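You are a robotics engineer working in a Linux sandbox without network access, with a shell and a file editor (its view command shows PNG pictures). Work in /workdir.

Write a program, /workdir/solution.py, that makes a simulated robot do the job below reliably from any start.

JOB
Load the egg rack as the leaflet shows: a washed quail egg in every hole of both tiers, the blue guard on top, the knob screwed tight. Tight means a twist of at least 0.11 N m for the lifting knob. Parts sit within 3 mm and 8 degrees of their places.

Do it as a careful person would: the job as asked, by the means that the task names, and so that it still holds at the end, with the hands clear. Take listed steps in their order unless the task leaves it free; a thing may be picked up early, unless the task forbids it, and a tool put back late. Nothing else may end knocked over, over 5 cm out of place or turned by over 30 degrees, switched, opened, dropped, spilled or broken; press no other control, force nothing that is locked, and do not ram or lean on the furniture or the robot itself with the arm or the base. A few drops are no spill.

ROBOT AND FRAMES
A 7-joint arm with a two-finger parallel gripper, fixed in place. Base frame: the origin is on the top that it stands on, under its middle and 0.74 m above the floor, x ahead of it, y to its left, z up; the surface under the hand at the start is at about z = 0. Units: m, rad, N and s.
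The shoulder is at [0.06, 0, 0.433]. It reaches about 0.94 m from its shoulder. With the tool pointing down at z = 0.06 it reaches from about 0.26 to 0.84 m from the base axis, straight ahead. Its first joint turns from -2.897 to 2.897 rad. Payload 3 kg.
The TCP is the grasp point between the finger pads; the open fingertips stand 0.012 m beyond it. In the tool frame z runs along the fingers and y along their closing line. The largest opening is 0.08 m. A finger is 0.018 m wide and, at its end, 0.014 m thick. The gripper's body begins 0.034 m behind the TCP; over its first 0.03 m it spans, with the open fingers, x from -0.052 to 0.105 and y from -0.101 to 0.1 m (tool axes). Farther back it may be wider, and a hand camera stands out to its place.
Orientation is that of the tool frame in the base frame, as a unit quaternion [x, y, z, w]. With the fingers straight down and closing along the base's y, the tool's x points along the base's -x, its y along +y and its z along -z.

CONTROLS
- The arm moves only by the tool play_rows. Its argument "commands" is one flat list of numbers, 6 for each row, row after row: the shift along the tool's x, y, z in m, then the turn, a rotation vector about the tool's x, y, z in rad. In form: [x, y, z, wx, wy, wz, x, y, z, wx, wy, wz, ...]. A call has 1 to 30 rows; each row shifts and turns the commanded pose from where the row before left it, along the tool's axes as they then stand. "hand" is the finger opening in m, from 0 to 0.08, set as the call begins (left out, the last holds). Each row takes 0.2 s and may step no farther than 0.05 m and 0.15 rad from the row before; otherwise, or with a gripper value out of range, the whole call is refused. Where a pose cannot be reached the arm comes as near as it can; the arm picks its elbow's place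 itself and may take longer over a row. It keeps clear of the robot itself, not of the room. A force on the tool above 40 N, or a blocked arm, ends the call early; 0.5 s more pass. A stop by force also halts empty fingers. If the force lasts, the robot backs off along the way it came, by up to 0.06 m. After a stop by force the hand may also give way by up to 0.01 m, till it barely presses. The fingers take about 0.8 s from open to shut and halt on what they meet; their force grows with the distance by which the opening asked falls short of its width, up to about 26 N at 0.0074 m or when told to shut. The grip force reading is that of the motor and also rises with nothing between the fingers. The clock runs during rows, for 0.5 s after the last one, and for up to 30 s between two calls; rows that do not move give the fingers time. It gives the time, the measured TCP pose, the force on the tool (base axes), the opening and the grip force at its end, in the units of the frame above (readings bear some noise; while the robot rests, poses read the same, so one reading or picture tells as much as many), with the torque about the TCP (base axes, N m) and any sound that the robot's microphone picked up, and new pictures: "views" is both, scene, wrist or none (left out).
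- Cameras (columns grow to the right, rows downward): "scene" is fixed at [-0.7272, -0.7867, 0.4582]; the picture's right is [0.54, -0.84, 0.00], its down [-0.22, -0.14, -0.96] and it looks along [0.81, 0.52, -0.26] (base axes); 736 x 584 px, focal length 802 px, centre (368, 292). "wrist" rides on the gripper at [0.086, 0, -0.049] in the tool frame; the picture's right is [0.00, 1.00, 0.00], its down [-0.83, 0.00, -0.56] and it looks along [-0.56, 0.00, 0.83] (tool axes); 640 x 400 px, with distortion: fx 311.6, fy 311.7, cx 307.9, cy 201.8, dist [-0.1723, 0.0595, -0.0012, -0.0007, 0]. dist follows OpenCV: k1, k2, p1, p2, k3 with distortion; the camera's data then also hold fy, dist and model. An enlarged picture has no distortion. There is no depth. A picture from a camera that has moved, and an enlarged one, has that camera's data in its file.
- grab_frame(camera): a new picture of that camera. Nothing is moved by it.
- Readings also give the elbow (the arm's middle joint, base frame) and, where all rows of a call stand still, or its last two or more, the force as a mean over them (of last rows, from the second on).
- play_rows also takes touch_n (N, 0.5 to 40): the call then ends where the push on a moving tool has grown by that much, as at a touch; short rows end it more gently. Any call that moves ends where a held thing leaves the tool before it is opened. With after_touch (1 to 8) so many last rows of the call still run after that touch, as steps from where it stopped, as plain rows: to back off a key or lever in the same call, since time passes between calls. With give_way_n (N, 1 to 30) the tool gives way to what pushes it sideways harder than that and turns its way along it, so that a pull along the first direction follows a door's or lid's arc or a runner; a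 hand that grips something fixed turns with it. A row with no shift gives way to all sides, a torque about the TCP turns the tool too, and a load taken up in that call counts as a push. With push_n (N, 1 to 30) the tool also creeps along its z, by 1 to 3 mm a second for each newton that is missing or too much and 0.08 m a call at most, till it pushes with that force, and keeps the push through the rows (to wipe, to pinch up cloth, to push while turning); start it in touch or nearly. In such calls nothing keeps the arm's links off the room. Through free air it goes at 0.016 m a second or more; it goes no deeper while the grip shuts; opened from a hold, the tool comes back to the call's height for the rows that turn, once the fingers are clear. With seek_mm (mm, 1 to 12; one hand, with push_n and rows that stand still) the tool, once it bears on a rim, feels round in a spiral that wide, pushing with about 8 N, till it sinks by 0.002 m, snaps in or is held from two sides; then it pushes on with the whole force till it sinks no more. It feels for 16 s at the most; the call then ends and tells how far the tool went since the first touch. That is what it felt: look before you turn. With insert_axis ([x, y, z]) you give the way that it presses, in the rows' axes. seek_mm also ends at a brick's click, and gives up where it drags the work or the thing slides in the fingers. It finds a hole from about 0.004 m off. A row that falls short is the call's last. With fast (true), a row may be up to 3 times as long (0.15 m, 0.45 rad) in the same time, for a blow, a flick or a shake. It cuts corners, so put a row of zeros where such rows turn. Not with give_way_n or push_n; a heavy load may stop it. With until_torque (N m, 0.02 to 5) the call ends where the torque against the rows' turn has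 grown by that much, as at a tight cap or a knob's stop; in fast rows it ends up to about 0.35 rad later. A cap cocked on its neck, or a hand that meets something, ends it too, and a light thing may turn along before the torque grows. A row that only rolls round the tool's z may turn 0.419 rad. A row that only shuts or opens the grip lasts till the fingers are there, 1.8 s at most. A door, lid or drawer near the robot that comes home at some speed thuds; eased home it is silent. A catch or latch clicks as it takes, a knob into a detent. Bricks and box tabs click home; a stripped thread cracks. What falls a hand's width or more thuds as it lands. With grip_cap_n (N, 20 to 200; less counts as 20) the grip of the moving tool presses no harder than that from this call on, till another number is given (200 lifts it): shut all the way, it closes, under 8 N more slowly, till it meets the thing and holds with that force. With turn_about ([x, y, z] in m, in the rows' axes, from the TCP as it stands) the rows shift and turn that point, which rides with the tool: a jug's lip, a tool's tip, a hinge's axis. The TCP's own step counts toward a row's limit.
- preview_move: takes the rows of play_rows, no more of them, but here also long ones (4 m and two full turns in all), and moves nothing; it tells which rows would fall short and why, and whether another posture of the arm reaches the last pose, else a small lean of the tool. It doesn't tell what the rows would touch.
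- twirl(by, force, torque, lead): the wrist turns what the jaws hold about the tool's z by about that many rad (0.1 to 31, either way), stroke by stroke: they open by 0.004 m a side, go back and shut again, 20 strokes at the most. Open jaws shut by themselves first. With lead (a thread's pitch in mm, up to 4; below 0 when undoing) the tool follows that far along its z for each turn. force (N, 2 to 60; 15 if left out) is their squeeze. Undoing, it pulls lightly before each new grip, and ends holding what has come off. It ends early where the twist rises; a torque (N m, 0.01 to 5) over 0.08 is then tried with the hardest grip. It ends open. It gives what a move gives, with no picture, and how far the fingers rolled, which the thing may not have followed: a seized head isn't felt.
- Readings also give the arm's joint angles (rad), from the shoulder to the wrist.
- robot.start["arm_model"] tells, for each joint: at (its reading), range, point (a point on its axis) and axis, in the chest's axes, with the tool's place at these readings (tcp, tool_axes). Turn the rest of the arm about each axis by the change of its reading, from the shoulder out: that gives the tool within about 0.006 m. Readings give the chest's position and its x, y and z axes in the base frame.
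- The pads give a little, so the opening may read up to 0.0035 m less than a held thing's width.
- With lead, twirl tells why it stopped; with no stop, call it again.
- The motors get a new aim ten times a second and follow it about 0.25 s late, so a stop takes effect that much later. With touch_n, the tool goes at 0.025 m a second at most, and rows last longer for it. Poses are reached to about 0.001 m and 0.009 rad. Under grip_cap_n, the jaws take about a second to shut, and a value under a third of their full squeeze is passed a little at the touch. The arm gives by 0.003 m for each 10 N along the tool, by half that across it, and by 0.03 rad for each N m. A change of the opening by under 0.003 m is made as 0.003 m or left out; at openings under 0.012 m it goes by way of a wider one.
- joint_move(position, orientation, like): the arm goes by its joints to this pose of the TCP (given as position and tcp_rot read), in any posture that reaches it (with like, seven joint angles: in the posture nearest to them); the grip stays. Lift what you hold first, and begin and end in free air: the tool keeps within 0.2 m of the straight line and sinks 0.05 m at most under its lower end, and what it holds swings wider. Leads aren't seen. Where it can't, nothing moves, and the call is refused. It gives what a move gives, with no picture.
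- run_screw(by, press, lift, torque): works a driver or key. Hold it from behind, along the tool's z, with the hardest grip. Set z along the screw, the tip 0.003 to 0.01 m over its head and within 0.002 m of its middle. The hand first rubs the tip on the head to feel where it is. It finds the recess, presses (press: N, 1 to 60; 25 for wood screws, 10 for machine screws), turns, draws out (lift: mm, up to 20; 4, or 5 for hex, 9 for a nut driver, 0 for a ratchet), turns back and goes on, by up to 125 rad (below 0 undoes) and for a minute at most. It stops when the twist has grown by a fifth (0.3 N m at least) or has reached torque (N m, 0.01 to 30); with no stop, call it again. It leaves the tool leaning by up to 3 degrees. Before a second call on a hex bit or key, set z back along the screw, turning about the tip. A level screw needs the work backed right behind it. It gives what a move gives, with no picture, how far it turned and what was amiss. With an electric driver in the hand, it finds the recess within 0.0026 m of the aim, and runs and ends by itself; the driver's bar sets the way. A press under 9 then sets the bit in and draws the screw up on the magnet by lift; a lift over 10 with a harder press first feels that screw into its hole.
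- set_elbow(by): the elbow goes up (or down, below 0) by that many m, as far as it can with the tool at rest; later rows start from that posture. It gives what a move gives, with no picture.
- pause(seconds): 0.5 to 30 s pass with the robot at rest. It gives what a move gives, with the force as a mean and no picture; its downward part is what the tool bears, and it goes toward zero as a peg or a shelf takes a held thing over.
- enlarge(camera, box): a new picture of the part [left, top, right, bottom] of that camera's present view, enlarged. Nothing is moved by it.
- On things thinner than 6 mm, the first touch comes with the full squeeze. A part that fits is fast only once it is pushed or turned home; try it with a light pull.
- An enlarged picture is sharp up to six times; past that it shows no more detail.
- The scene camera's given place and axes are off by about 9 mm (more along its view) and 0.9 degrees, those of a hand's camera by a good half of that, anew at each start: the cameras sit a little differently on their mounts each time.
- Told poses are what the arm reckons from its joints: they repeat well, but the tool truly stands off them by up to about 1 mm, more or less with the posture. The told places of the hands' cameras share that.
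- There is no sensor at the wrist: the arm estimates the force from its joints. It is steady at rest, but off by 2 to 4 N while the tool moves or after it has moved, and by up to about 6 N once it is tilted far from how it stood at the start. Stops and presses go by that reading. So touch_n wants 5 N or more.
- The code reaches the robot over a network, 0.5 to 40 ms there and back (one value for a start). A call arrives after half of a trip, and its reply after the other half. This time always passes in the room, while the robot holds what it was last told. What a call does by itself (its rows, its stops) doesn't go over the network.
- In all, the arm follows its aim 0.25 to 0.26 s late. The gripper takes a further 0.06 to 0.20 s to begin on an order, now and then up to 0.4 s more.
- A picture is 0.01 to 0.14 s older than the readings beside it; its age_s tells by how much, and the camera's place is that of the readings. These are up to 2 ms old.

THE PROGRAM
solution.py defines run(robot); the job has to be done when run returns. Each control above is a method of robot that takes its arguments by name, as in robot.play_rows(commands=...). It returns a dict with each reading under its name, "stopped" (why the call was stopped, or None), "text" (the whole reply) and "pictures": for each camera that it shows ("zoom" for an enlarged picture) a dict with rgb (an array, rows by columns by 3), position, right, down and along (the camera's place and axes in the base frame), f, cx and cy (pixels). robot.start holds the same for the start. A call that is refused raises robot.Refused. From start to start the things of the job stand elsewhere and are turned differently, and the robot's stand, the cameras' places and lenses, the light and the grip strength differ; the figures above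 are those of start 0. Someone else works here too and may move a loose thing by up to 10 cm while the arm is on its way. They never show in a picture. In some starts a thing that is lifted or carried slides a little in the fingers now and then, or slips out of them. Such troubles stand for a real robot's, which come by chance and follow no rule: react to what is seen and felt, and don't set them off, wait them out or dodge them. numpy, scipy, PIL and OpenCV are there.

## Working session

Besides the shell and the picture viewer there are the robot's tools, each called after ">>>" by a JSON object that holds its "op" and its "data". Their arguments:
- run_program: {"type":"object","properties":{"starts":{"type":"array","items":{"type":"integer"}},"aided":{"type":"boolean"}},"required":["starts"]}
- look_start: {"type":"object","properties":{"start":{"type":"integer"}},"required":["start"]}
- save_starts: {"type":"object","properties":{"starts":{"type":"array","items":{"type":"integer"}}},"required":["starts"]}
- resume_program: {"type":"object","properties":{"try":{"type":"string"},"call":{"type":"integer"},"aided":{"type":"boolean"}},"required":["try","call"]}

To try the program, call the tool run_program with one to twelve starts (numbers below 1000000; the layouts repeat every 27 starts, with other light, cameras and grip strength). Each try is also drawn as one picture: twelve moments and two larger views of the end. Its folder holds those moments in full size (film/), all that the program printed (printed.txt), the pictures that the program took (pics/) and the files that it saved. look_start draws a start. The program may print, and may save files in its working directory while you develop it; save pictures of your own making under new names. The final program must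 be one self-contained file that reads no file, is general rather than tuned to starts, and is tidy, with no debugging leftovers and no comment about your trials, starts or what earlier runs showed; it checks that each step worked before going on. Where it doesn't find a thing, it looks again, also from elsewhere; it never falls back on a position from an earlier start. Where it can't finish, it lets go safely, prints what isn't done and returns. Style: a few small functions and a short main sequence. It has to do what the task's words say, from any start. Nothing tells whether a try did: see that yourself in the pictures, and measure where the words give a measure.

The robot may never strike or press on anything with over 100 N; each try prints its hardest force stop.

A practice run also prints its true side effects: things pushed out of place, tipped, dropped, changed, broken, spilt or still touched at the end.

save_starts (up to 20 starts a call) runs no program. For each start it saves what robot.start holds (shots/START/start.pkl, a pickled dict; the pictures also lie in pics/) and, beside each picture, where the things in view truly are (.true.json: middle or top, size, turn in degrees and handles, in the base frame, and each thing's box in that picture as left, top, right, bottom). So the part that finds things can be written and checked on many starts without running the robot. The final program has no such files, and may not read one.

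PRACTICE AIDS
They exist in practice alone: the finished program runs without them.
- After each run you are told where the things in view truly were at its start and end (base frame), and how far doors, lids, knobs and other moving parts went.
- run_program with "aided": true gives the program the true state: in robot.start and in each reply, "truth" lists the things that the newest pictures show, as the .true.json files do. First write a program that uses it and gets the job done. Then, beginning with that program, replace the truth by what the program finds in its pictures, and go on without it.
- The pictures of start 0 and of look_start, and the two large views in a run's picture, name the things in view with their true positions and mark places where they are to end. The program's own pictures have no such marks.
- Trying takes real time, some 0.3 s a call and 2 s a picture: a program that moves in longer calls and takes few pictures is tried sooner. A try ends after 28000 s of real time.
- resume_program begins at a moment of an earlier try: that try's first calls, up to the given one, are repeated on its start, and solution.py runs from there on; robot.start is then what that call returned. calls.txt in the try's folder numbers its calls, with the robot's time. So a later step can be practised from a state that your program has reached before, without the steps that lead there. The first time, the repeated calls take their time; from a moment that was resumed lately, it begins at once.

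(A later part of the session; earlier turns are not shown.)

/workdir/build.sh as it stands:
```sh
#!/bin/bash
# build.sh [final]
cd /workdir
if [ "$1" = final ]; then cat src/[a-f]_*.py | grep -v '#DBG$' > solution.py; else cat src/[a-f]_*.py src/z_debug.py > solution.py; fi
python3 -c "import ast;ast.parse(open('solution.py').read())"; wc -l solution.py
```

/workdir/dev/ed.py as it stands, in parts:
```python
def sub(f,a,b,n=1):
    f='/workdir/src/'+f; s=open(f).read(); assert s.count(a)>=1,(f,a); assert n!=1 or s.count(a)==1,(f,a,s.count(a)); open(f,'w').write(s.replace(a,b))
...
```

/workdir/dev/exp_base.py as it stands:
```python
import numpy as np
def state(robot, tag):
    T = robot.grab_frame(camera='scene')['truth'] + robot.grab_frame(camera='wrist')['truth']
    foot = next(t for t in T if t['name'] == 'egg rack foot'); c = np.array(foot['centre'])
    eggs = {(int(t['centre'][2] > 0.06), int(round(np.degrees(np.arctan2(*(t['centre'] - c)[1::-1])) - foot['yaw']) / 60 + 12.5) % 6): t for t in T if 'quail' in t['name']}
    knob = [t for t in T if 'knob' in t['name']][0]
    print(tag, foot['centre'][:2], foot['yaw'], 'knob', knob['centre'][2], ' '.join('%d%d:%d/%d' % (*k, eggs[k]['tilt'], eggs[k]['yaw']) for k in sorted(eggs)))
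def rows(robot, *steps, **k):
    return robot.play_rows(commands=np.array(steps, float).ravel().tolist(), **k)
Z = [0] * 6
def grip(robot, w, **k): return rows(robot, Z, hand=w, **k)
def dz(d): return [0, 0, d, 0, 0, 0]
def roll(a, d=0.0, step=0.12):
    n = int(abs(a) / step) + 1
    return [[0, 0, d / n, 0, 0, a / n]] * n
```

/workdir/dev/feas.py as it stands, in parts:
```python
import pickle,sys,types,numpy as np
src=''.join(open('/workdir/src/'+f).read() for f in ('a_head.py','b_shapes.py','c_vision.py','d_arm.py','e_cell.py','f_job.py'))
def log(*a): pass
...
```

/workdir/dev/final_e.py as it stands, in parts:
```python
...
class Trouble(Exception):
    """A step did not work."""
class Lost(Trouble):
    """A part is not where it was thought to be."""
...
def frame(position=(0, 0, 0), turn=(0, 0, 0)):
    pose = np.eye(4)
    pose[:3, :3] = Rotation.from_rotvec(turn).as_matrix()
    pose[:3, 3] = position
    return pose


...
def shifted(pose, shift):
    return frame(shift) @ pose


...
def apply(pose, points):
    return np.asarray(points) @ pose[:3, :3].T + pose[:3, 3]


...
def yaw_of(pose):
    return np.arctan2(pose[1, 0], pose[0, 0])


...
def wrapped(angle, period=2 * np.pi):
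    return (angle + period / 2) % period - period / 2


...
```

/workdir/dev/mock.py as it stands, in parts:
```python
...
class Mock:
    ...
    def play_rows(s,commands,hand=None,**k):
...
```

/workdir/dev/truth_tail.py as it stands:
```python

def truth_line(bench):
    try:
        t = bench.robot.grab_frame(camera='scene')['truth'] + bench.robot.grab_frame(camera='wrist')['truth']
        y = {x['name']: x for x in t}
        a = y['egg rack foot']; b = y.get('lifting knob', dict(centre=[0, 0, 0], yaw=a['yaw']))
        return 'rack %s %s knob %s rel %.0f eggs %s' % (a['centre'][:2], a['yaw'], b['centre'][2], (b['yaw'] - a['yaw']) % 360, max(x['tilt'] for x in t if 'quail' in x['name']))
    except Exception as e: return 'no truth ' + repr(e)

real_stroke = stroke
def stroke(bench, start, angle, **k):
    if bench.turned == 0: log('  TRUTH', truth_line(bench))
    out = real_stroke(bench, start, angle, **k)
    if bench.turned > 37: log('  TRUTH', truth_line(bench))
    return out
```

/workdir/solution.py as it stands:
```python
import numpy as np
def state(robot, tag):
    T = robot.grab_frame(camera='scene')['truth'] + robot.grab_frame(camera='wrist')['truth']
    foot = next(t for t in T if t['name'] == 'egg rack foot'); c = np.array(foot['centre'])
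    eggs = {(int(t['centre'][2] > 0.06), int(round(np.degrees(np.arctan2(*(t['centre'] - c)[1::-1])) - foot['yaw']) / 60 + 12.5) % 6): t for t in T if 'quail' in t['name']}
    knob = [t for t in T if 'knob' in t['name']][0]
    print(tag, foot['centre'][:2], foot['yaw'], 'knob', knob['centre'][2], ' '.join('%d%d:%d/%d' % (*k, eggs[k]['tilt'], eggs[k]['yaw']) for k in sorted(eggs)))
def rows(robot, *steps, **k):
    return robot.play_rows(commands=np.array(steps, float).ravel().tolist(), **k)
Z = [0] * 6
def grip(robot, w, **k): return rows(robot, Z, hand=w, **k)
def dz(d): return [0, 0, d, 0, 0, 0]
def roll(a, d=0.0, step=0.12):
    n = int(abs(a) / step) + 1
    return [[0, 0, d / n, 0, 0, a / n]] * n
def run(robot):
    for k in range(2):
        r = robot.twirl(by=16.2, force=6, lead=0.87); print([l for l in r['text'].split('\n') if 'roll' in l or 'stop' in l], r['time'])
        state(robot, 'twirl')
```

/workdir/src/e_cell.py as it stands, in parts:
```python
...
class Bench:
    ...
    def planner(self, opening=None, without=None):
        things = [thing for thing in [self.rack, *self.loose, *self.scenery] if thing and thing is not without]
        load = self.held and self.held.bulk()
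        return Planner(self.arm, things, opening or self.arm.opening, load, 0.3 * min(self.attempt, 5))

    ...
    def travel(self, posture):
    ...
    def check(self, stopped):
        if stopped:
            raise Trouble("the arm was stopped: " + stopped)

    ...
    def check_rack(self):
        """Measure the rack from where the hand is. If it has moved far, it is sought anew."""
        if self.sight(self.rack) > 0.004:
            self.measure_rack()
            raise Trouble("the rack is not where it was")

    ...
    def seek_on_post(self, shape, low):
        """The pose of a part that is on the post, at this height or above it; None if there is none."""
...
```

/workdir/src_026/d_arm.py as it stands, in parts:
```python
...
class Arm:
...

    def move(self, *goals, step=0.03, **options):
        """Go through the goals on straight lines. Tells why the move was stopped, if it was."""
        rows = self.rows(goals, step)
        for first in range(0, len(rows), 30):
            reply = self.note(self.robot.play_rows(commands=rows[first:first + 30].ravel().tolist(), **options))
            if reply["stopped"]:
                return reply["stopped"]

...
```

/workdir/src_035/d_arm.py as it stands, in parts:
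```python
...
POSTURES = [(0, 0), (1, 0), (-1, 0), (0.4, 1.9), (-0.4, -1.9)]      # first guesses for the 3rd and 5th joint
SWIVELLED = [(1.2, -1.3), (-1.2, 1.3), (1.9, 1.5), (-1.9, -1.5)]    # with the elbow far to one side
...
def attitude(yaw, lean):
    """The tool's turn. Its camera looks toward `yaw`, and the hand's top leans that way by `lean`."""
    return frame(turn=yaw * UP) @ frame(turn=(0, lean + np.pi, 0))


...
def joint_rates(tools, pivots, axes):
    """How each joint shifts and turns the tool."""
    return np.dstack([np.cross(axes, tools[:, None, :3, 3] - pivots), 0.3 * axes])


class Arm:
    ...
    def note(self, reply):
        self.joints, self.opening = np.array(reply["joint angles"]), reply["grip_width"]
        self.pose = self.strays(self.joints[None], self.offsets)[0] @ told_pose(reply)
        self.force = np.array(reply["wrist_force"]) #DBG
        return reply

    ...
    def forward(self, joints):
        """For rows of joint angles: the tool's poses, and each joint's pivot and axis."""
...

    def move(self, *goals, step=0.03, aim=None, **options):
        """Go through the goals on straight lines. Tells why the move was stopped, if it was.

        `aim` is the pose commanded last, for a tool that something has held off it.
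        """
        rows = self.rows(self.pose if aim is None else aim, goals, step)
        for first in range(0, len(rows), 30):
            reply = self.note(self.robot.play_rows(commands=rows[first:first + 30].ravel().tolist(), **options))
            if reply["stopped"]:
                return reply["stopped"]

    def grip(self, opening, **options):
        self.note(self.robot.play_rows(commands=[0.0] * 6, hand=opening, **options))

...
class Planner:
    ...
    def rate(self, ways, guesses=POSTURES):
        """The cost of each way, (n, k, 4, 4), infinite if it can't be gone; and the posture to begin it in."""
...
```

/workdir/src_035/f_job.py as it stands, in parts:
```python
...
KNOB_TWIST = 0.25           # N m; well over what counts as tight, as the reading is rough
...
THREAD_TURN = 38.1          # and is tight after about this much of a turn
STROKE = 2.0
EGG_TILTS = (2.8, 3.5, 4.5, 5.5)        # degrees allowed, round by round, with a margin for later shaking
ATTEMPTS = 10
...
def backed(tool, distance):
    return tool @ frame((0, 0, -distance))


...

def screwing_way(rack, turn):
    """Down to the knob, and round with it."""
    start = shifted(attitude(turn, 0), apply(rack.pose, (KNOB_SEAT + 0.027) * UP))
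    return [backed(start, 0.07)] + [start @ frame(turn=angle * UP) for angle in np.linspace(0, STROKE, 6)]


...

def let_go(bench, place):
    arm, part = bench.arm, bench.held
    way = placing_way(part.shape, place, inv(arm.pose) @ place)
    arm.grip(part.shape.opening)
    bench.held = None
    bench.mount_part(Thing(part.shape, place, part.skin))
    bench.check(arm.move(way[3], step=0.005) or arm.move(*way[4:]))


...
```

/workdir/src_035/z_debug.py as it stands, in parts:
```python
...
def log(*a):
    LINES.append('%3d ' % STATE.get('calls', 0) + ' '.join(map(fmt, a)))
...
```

```bash
cd /workdir && cp dev/final_e.py solution.py && sed -n 174,271p src/d_arm.py; grep -h -E "screw |stroke" runs/099_start372/log.txt | cut -c1-170 | head -24; grep -h -E "screw " runs/099_*/log.txt | cut -c1-170
```

```text
class Planner:
    """Rates ways of the tool by how clear they keep of the things, the room and the joints' stops."""

    def __init__(self, arm, things, opening, load, whim):
        self.arm, self.load, self.whim = arm, load, whim
        self.boxes = np.vstack([HAND_BOXES, finger_boxes(opening)])
        self.small = np.vstack([np.zeros((0, 4))] + [t.bulk() for t in things if t.shape not in (LEAFLET, WALL)])
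        self.room = np.vstack([STAND_BULK] + [t.bulk() for t in things if t.shape in (LEAFLET, WALL)])

    def hand_risk(self, tools):
        """1 is a touch."""
        corners = np.vstack([np.stack(np.meshgrid(*box.T), -1).reshape(-1, 3) for box in HAND_BOXES])
        lowest = (tools[:, 2, :3] @ corners.T).min(1) + tools[:, 2, 3]
        middle = tools[:, :3, 3].mean(0)
        span = np.linalg.norm(tools[:, :3, 3] - middle, axis=1).max()
        small, room = (bulk[np.linalg.norm(bulk[:, :3] - middle, axis=1) - bulk[:, 3] < span + reach]
                       for bulk, reach in ((self.small, 0.19), (np.vstack([self.room, TRUNK_BULK]), 0.3)))
        return np.max([np.exp(-(box_gaps(tools, self.boxes, small) - 0.0005) / 0.003),
                       np.exp(-(box_gaps(tools, self.boxes, room) - 0.003) / 0.012),
                       np.exp(-(lowest - 0.018) / 0.003)], 0)

    def arm_risk(self, joints):
        centres, radii = self.arm.links(joints)
        gaps = [ball_gaps(centres, radii, np.vstack([self.room, self.small[::3]])) - 0.005,
                ball_gaps(centres[:, :3], radii[:3], TRUNK_BULK), self.arm.shoulder_gaps(joints),
                np.min(centres[..., 2] - radii, 1) - 0.03]
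        stops = np.minimum(joints - self.arm.low, self.arm.high - joints).min(1)
        return np.maximum(np.exp(-np.min(gaps, 0) / 0.015), np.exp(-(stops - 0.03) / 0.08))

    def working_risk(self, joints):
        """As arm_risk, and the arm has to be able to move the tool every way."""
        agility = np.linalg.svd(joint_rates(*self.arm.forward(joints)), compute_uv=False)[:, -1]
        return np.maximum(self.arm_risk(joints), np.exp(-(agility - 0.02) / 0.025))

    def rate(self, ways, guesses=POSTURES):
        """The cost of each way, (n, k, 4, 4), infinite if it can't be gone; and the posture to begin it in."""
        ways = np.array(ways)
        costs, postures = np.full(len(ways), np.inf), np.zeros((len(ways), 7))
        risks = self.hand_risk(ways.reshape(-1, 4, 4)).reshape(len(ways), -1).max(1)
        clear = np.repeat(np.flatnonzero(risks < 1), len(guesses))
        if not len(clear):
            return costs, postures
        first = ways[clear, 0]
        azimuth = np.arctan2(*(first[:, :2, 3] - SHOULDER).T[::-1])
        elbow, wrist = np.resize(guesses, (len(clear), 2)).T
        roll = wrapped(azimuth - np.arctan2(-first[:, 0, 1], first[:, 1, 1]) - 0.8 * wrist + 0.8) - 0.8
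        joints = np.stack(np.broadcast_arrays(azimuth - elbow, 0.4, elbow, 2.3, wrist, 0.7 - 0.3 * abs(wrist), roll), 1)
        begin, arrived = self.arm.inverse(first, np.clip(joints, self.arm.low, self.arm.high), 30)
        joints, risk = begin, self.working_risk(begin)
        for goals in ways[clear].transpose(1, 0, 2, 3)[1:]:
            joints, there = self.arm.inverse(goals, joints, 8, 0.3)
            arrived, risk = arrived & there, np.maximum(risk, self.working_risk(joints))
        total = (2 * risks[clear] + risk + 0.06 * abs(begin[:, [2, 4]]).sum(1)
                 + 0.05 * abs(begin - self.arm.joints).max(1) + self.whim * CHANCE.random(len(ways))[clear])
        for k in np.flatnonzero(arrived & (risk < 1)):
            if total[k] < costs[clear[k]]:
                costs[clear[k]], postures[clear[k]] = total[k], begin[k]
        return costs, postures

    def clear(self, first, last):
        """Whether the risk on a straight line of the joints is small, or no more than at its start."""
        joints = np.linspace(first, last, 4 + int(abs(last - first).max() * 14))
        tools = self.arm.forward(joints)[0]
        gaps = box_gaps(tools, self.boxes, self.small)
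        if self.load is not None:
            centres = np.einsum("nij,bj->nbi", tools[:, :3, :3], self.load[:, :3]) + tools[:, None, :3, 3]
            gaps = np.min([gaps, centres[..., 2].min(1) - 0.03,
                           ball_gaps(centres, self.load[:, 3], np.vstack([self.small, self.room, TRUNK_BULK]))], 0)
        risks = np.array([self.hand_risk(tools), self.arm_risk(joints), np.exp(-(gaps - 0.012) / 0.02)])
        return np.all(risks <= np.maximum(0.7, 1.05 * risks[:, :1]))

    def way_up(self, joints):
        """From this posture to the height for travel, if the way is clear."""
        tool = self.arm.forward(joints[None])[0]
        rise = TRAVEL_HEIGHT - tool[0, 2, 3]
        (above,), (arrived,) = self.arm.inverse(shifted(tool, rise * UP), joints[None], 10, 0.3)
        return [joints, above] if rise > 0.015 and arrived and self.clear(joints, above) else [joints]

    def route(self, goal):
        """Postures that lead to the goal: ways branch out from both ends toward high postures till two meet."""
        trees = [[self.way_up(end)] for end in (self.arm.joints, goal)]
        for turn in range(400):
            way = trees[turn % 2][-1]
            if turn:
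                target = self.arm.joints + CHANCE.random(7) * (goal - self.arm.joints)
                target = target * [1, 0, 0.3, 0, 1, 0, 1] + [0, 0, 0, 2.3, 0, 0.8, 0] + CHANCE.normal(0, 0.25, 7)
                way = min(trees[turn % 2], key=lambda known: np.linalg.norm(known[-1] - target))
                way = way + [way[-1] + (target - way[-1]) * CHANCE.uniform(0.15, 1)]
                if not self.clear(*way[-2:]):
                    continue
                trees[turn % 2].append(way)
            other = min(trees[1 - turn % 2], key=lambda known: np.linalg.norm(known[-1] - way[-1]))
            if all(self.clear(end, (way[-1] + other[-1]) / 2) for end in (way[-1], other[-1])):
                log('  route', turn, len(way + other)) if turn > 20 else 0 #DBG
                return (other + way[::-1] if turn % 2 else way + other[::-1])[1:]
        return []


721 screw 0.65 [0.89 0.07 -0.00 2.65 -0.00 0.42 0.20] [8.81]
728   stroke 1.90 [0.40 -5.00 9.00] [0.22 -0.56 -1.20] [1.30 0.32 -0.32 2.61 0.42 0.24 1.79]
732   stroke 3.81 [-0.10 -6.40 8.40] [0.13 -0.36 -1.00] [1.28 0.32 -0.31 2.61 0.40 0.25 1.81]
736   stroke 5.71 [0.40 -2.60 8.10] [0.03 -0.07 -0.40] [1.27 0.32 -0.29 2.61 0.38 0.24 1.81]
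740   stroke 7.61 [1.40 -3.00 6.40] [0.03 -0.27 -0.19] [1.25 0.31 -0.28 2.61 0.37 0.24 1.82]
744   stroke 9.52 [1.60 -1.30 4.90] [0.04 0.03 -0.69] [1.24 0.32 -0.27 2.61 0.36 0.24 1.83]
753   stroke 11.42 [1.00 -1.50 5.80] [-0.22 -0.50 -0.69] [1.21 0.31 -0.25 2.61 0.33 0.25 1.85]
757   stroke 13.32 [1.20 -2.90 6.60] [-0.62 -0.00 0.11] [1.20 0.31 -0.24 2.61 0.31 0.25 1.86]
761   stroke 15.22 [0.50 1.90 3.30] [-0.71 0.10 0.01] [1.19 0.31 -0.24 2.61 0.30 0.25 1.87]
765   stroke 17.12 [0.40 -2.70 8.00] [-0.41 -0.41 0.41] [1.18 0.31 -0.23 2.61 0.30 0.25 1.88]
769   stroke 19.02 [1.00 -1.50 4.80] [-0.52 -0.20 0.31] [1.22 0.31 -0.26 2.61 0.33 0.25 1.86]
778   stroke 20.93 [0.80 -5.30 8.90] [0.02 -0.49 -0.59] [1.20 0.31 -0.25 2.61 0.33 0.24 1.86]
782   stroke 22.84 [0.80 -5.10 8.70] [-0.08 -0.59 0.01] [1.20 0.31 -0.25 2.61 0.32 0.24 1.87]
786   stroke 24.76 [1.30 -4.60 8.90] [-0.18 -0.39 -0.49] [1.20 0.31 -0.24 2.61 0.32 0.24 1.87]
790   stroke 26.66 [0.50 -1.30 4.00] [-0.08 -0.19 -0.49] [1.19 0.31 -0.23 2.61 0.32 0.24 1.87]
794   stroke 28.57 [-1.30 -3.70 7.10] [-0.08 -0.09 -0.19] [1.18 0.31 -0.23 2.61 0.31 0.24 1.87]
803   stroke 30.47 [1.50 -1.80 7.90] [-0.19 -0.38 -0.69] [1.22 0.31 -0.26 2.61 0.35 0.24 1.84]
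807   stroke 32.38 [2.40 -4.10 6.00] [0.01 -0.78 -0.79] [1.22 0.31 -0.26 2.61 0.33 0.24 1.86]
811   stroke 34.28 [0.80 -1.90 9.00] [-0.29 -0.28 -0.09] [1.21 0.31 -0.25 2.61 0.32 0.24 1.86]
815   stroke 36.19 [1.00 -0.50 5.30] [-0.29 -0.38 -0.59] [1.20 0.31 -0.24 2.61 0.31 0.24 1.87]
819   stroke 38.08 [-2.10 -3.00 2.40] [-0.29 -0.38 -1.49] [1.19 0.31 -0.23 2.61 0.30 0.24 1.87]
828   stroke 38.13 [2.10 -0.90 -0.80] [0.47 0.42 -0.77] [0.76 0.30 0.11 2.62 -0.14 0.22 0.37]
585 screw 0.68 [0.59 0.01 -0.00 2.74 0.00 0.40 0.24] [8.28]
855 screw 0.62 [0.86 0.05 -0.00 2.68 -0.00 0.41 0.16] [8.61]
721 screw 0.65 [0.89 0.07 -0.00 2.65 -0.00 0.42 0.20] [8.81]
868 screw 1.13 [0.73 -0.17 0.00 2.96 0.00 0.35 -0.14] [8.11]
705 screw 0.83 [1.59 0.89 -1.61 2.83 1.29 0.94 -0.29] [11.48]
706 screw 1.21 [0.43 -0.19 -0.00 2.98 -0.00 0.35 0.43] [8.24]
663 screw 1.09 [0.31 -0.16 0.09 2.94 0.04 0.35 -1.55] [8.03]
700 screw 0.50 [0.60 0.21 -0.00 2.44 -0.00 0.49 -0.44] [10.47]
```

```bash
cd /workdir && cp -r src src_e && python3 - <<'EOF'
exec(open('/workdir/dev/ed.py').read())
sub('d_arm.py', '''    def grip(self, opening, **options):''', '''    def roll(self, shift, angle, step, **options):
        """Shift the tool along its z, then roll it round that. Tells why the move was stopped, if it was."""
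        count = int(abs(angle) / step) + 1
        rows = [0, 0, shift, 0, 0, 0] + [0, 0, 0, 0, 0, float(angle) / count] * count
        return self.note(self.robot.play_rows(commands=rows, **options))["stopped"]

    def grip(self, opening, **options):''')
sub('d_arm.py', '''    def move(self, *goals, step=0.03, aim=None, **options):
        """Go through the goals on straight lines. Tells why the move was stopped, if it was.

        `aim` is the pose commanded last, for a tool that something has held off it.
        """
        rows = self.rows(self.pose if aim is None else aim, goals, step)
''', '''    def move(self, *goals, step=0.03, **options):
        """Go through the goals on straight lines. Tells why the move was stopped, if it was."""
        rows = self.rows(self.pose, goals, step)
''')
sub('f_job.py', '''STROKE = 2.0
''', '''SWEEPS = (4.0, 2.0)         # of a stroke on the knob; few and quick strokes shake the eggs least
LAST_STROKE = 1.5           # the knob comes to its seat in this one, slowly
''')
s = open('/workdir/src/f_job.py').read()
a, b = s.index('def screwing_way'), s.index('def let_go')
new = '''def screwing_way(rack, turn, sweep=0.0):
    """Down to the knob, and round with it."""
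    start = shifted(attitude(turn, 0), apply(rack.pose, (KNOB_SEAT + 0.027) * UP))
    return [backed(start, 0.07)] + [start @ frame(turn=angle * UP) for angle in np.linspace(0, sweep, 11)]


def stroke(bench, angle, step, **until):
    """Turn the knob, pressing on it so that its thread takes and the rack stays. Tells whether it resisted."""
    arm = bench.arm
    arm.grip(0.0, grip_cap_n=20)
    if abs(arm.opening - KNOB.width) > 0.004:
        arm.grip(KNOB.opening)
        raise Lost("the fingers missed the knob")
    start = arm.pose
    stopped = arm.roll(0.003, angle, step, **until)
    bench.turned += angle / 2 + wrapped(yaw_of(start) - yaw_of(arm.pose) - angle / 2)
    log('  stroke', bench.turned, arm.force, (arm.pose - start)[:3, 3] * 1000, arm.joints) #DBG
    arm.grip(KNOB.opening)
    if stopped and "torque grew" in stopped:
        return True
    bench.check(stopped or arm.roll(-0.003, -angle, 0.4))
    log('    back', (arm.pose - start)[:3, 3] * 1000, wrapped(yaw_of(start) - yaw_of(arm.pose)), arm.joints) #DBG
    return False


def strokes(bench, turn, angles, step, **until):
    """Go down to the knob, turn it by these angles, and see how far the rack went along. Tells whether it resisted."""
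    arm, yaw = bench.arm, yaw_of(bench.rack.pose)
    above, start, *_ = screwing_way(bench.rack, turn)
    try:
        bench.check(arm.move(above, hand=KNOB.opening) or arm.move(start, step=0.005, touch_n=10))
        resisted = any(stroke(bench, angle, step, **until) for angle in angles)
    finally:
        arm.move(shifted(arm.pose, (above[2, 3] - arm.pose[2, 3]) * UP), step=0.01)
    bench.check_rack()
    bench.turned -= wrapped(yaw - yaw_of(bench.rack.pose), SIXTH)
    log('  followed', wrapped(yaw - yaw_of(bench.rack.pose), SIXTH) / DEG, bench.turned) #DBG
    return resisted


def screw(bench):
    """Turn the knob down its thread, till it is felt to be tight and seen to be down."""
    choices = list(product(YAWS, SWEEPS[bench.attempt > 1:]))
    ways = [screwing_way(bench.rack, *choice) for choice in choices]
    costs, postures = bench.planner(KNOB.opening).rate(ways, POSTURES + SWIVELLED)
    k = np.argmin(costs - [0.3 * sweep for _, sweep in choices])
    log('screw', costs[k], choices[k][1], costs.min(), postures[k], np.linalg.svd(joint_rates(*bench.arm.forward(postures[k][None])), compute_uv=False)[:, -1] * 100) #DBG
    if not np.isfinite(costs[k]):
        raise Trouble("there is no clear way to turn the knob")
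    turn, sweep = choices[k]
    bench.travel(postures[k])
    bench.check_rack()
    for _ in range(9):
        left = THREAD_TURN - bench.turned
        if left > LAST_STROKE + 0.4:
            count = int((left - LAST_STROKE) / sweep) + 1
            strokes(bench, turn, [(left - LAST_STROKE) / count] * min(count, 5), 0.4)
        elif left > 0.2:
            strokes(bench, turn, [left], 0.12)
        elif strokes(bench, turn, [0.5], 0.12, until_torque=KNOB_TWIST):
            pose = bench.seek_on_post(KNOB, KNOB_SEAT)
            if pose is None or pose[2, 3] > KNOB_SEAT + 0.002:
                raise Trouble("the knob is not seen to be down")
            return
    raise Trouble("the knob does not get tight")


'''
open('/workdir/src/f_job.py', 'w').write(s[:a] + new + s[b:])
EOF
grep -n "aim" src/*.py; ./build.sh
cat dev/exp_base.py - > solution.py <<'EOF'
def run(robot):
    def show(t, r): print(t, np.round(np.array(r['position']) * 1000, 1), np.round(r['wrist_force'], 1), np.round(r['joint angles'], 2), r['stopped'])
    show('s', rows(robot, *roll(-2.0, 0, 0.4)))
    for k in range(9):
        a = grip(robot, 0.0, grip_cap_n=20)
        b = rows(robot, dz(0.003), *roll(3.66, 0, 0.4))
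        grip(robot, 0.046)
        c = rows(robot, dz(-0.003), *roll(-3.66, 0, 0.4))
        if k in (0, 1, 8): show('g', a); show('t', b); show('b', c)
    state(robot, 'long quick')
EOF
```

```text
1806 solution.py
```

>>> {"op": "resume_program", "data": {"try": "088_start372", "call": 835, "aided": true}}

```text
start 372: the program ran to its end; ended at 1062 s after 39 calls; force stops 0; side effects: none; picture: runs/112_start372/film.png
truly, at the start (base frame, m): egg rack foot middle [0.327, 0.331, 0.067], turned 162.0 degrees; egg tier middle [0.256, 0.127, 0.027], turned -90.0 degrees; washed quail egg middle [0.214, 0.642, 0.03], turned -91.0 degrees; washed quail egg middle [0.213, 0.59, 0.03], turned -1.0 degrees; washed quail egg middle [0.212, 0.538, 0.03], turned 89.0 degrees; washed quail egg middle [0.211, 0.486, 0.03], turned 179.0 degrees; washed quail egg middle [0.266, 0.641, 0.03], turned -91.0 degrees; washed quail egg middle [0.265, 0.589, 0.03], turned -1.0 degrees; egg tier middle [0.256, -0.033, 0.027], turned -90.0 degrees; washed quail egg middle [0.264, 0.537, 0.03], turned 89.0 degrees; washed quail egg middle [0.263, 0.485, 0.03], turned 179.0 degrees; washed quail egg middle [0.318, 0.64, 0.03], turned -91.0 degrees; washed quail egg middle [0.317, 0.588, 0.03], turned -1.0 degrees; washed quail egg middle [0.316, 0.536, 0.03], turned 89.0 degrees; washed quail egg middle [0.315, 0.484, 0.03], turned 179.0 degrees; orange spacer middle [0.413, -0.012, 0.018], turned 109.0 degrees
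truly, at the end (base frame, m): egg rack foot middle [0.327, 0.332, 0.067], turned 162.0 degrees; egg tier middle [0.327, 0.331, 0.041], turned -78.0 degrees; washed quail egg middle [0.361, 0.362, 0.036], turned -11.0 degrees; washed quail egg middle [0.336, 0.286, 0.084], turned 157.0 degrees; washed quail egg middle [0.317, 0.376, 0.036], turned 18.0 degrees; egg tier middle [0.327, 0.331, 0.09], turned -18.0 degrees; washed quail egg middle [0.283, 0.346, 0.036], turned -100.0 degrees; washed quail egg middle [0.37, 0.317, 0.085], turned -130.0 degrees; washed quail egg middle [0.317, 0.376, 0.085], turned 90.0 degrees; washed quail egg middle [0.283, 0.345, 0.085], turned -120.0 degrees; washed quail egg middle [0.361, 0.362, 0.085], turned 78.0 degrees; blue egg guard middle [0.326, 0.331, 0.114], turned -79.0 degrees; lifting knob middle [0.327, 0.332, 0.138], turned 42.0 degrees; green egg board middle [0.268, 0.561, 0.016], turned -91.0 degrees; egg rack leaflet middle [0.595, 0.277, 0.133], turned -87.0 degrees; tier board middle [0.321, 0.048, 0.016], turned -90.0 degrees
s [326.1 331.3 148.6] [ 2.2 -0.1 -2.5] [ 0.42  0.33  0.38  2.6  -0.48  0.26 -1.46] None
g [326.2 331.7 148.6] [ 3.1  0.1 -0.7] [ 0.42  0.33  0.38  2.6  -0.48  0.26 -1.45] None
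t [327. 331. 148.] [ 4.2 -1.8  4.7] [ 1.24  0.32 -0.27  2.61  0.36  0.24  1.59] None
b [326.6 331.1 148.8] [ 2.1 -0.4 -1.7] [ 0.4   0.33  0.4   2.6  -0.49  0.26 -1.46] None
g [326.1 331.6 148.4] [ 2.1  0.  -1.7] [ 0.4   0.33  0.39  2.6  -0.48  0.26 -1.45] None
t [326.9 330.8 148. ] [ 4.5 -4.4  3.7] [ 1.23  0.31 -0.27  2.61  0.35  0.24  1.6 ] None
b [325.7 331.7 148.6] [ 3.1 -0.1 -0.4] [ 0.39  0.33  0.4   2.6  -0.5   0.26 -1.44] None
g [326.3 331.7 148.3] [ 2.9 -0.9 -1.7] [ 0.35  0.34  0.43  2.59 -0.55  0.28 -1.4 ] None
t [326.9 331.3 147.9] [ 4.9 -2.5  4.7] [ 1.21  0.31 -0.25  2.61  0.32  0.24  1.62] None
b [325.7 332.2 148.6] [ 2.4  0.6 -0.8] [ 0.35  0.34  0.44  2.59 -0.56  0.28 -1.4 ] None
long quick [0.327, 0.332] 162.0 knob 0.138 00:2/-100 04:3/-11 05:1/18 10:2/-120 11:5/-89 12:1/157 13:1/-130 14:1/78 15:3/90
```

```bash
cd /workdir && ./build.sh && cat dev/truth_tail.py | sed 's/def stroke(bench, start, angle, \*\*k)/def stroke(bench, angle, step, **k)/; s/real_stroke(bench, start, angle, \*\*k)/real_stroke(bench, angle, step, **k)/; s/bench.turned > 37/bench.turned > 36/' > dev/truth_tail2.py && cat dev/truth_tail2.py >> solution.py && python3 -c "import ast;ast.parse(open('solution.py').read())"
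```

```text
1806 solution.py
```

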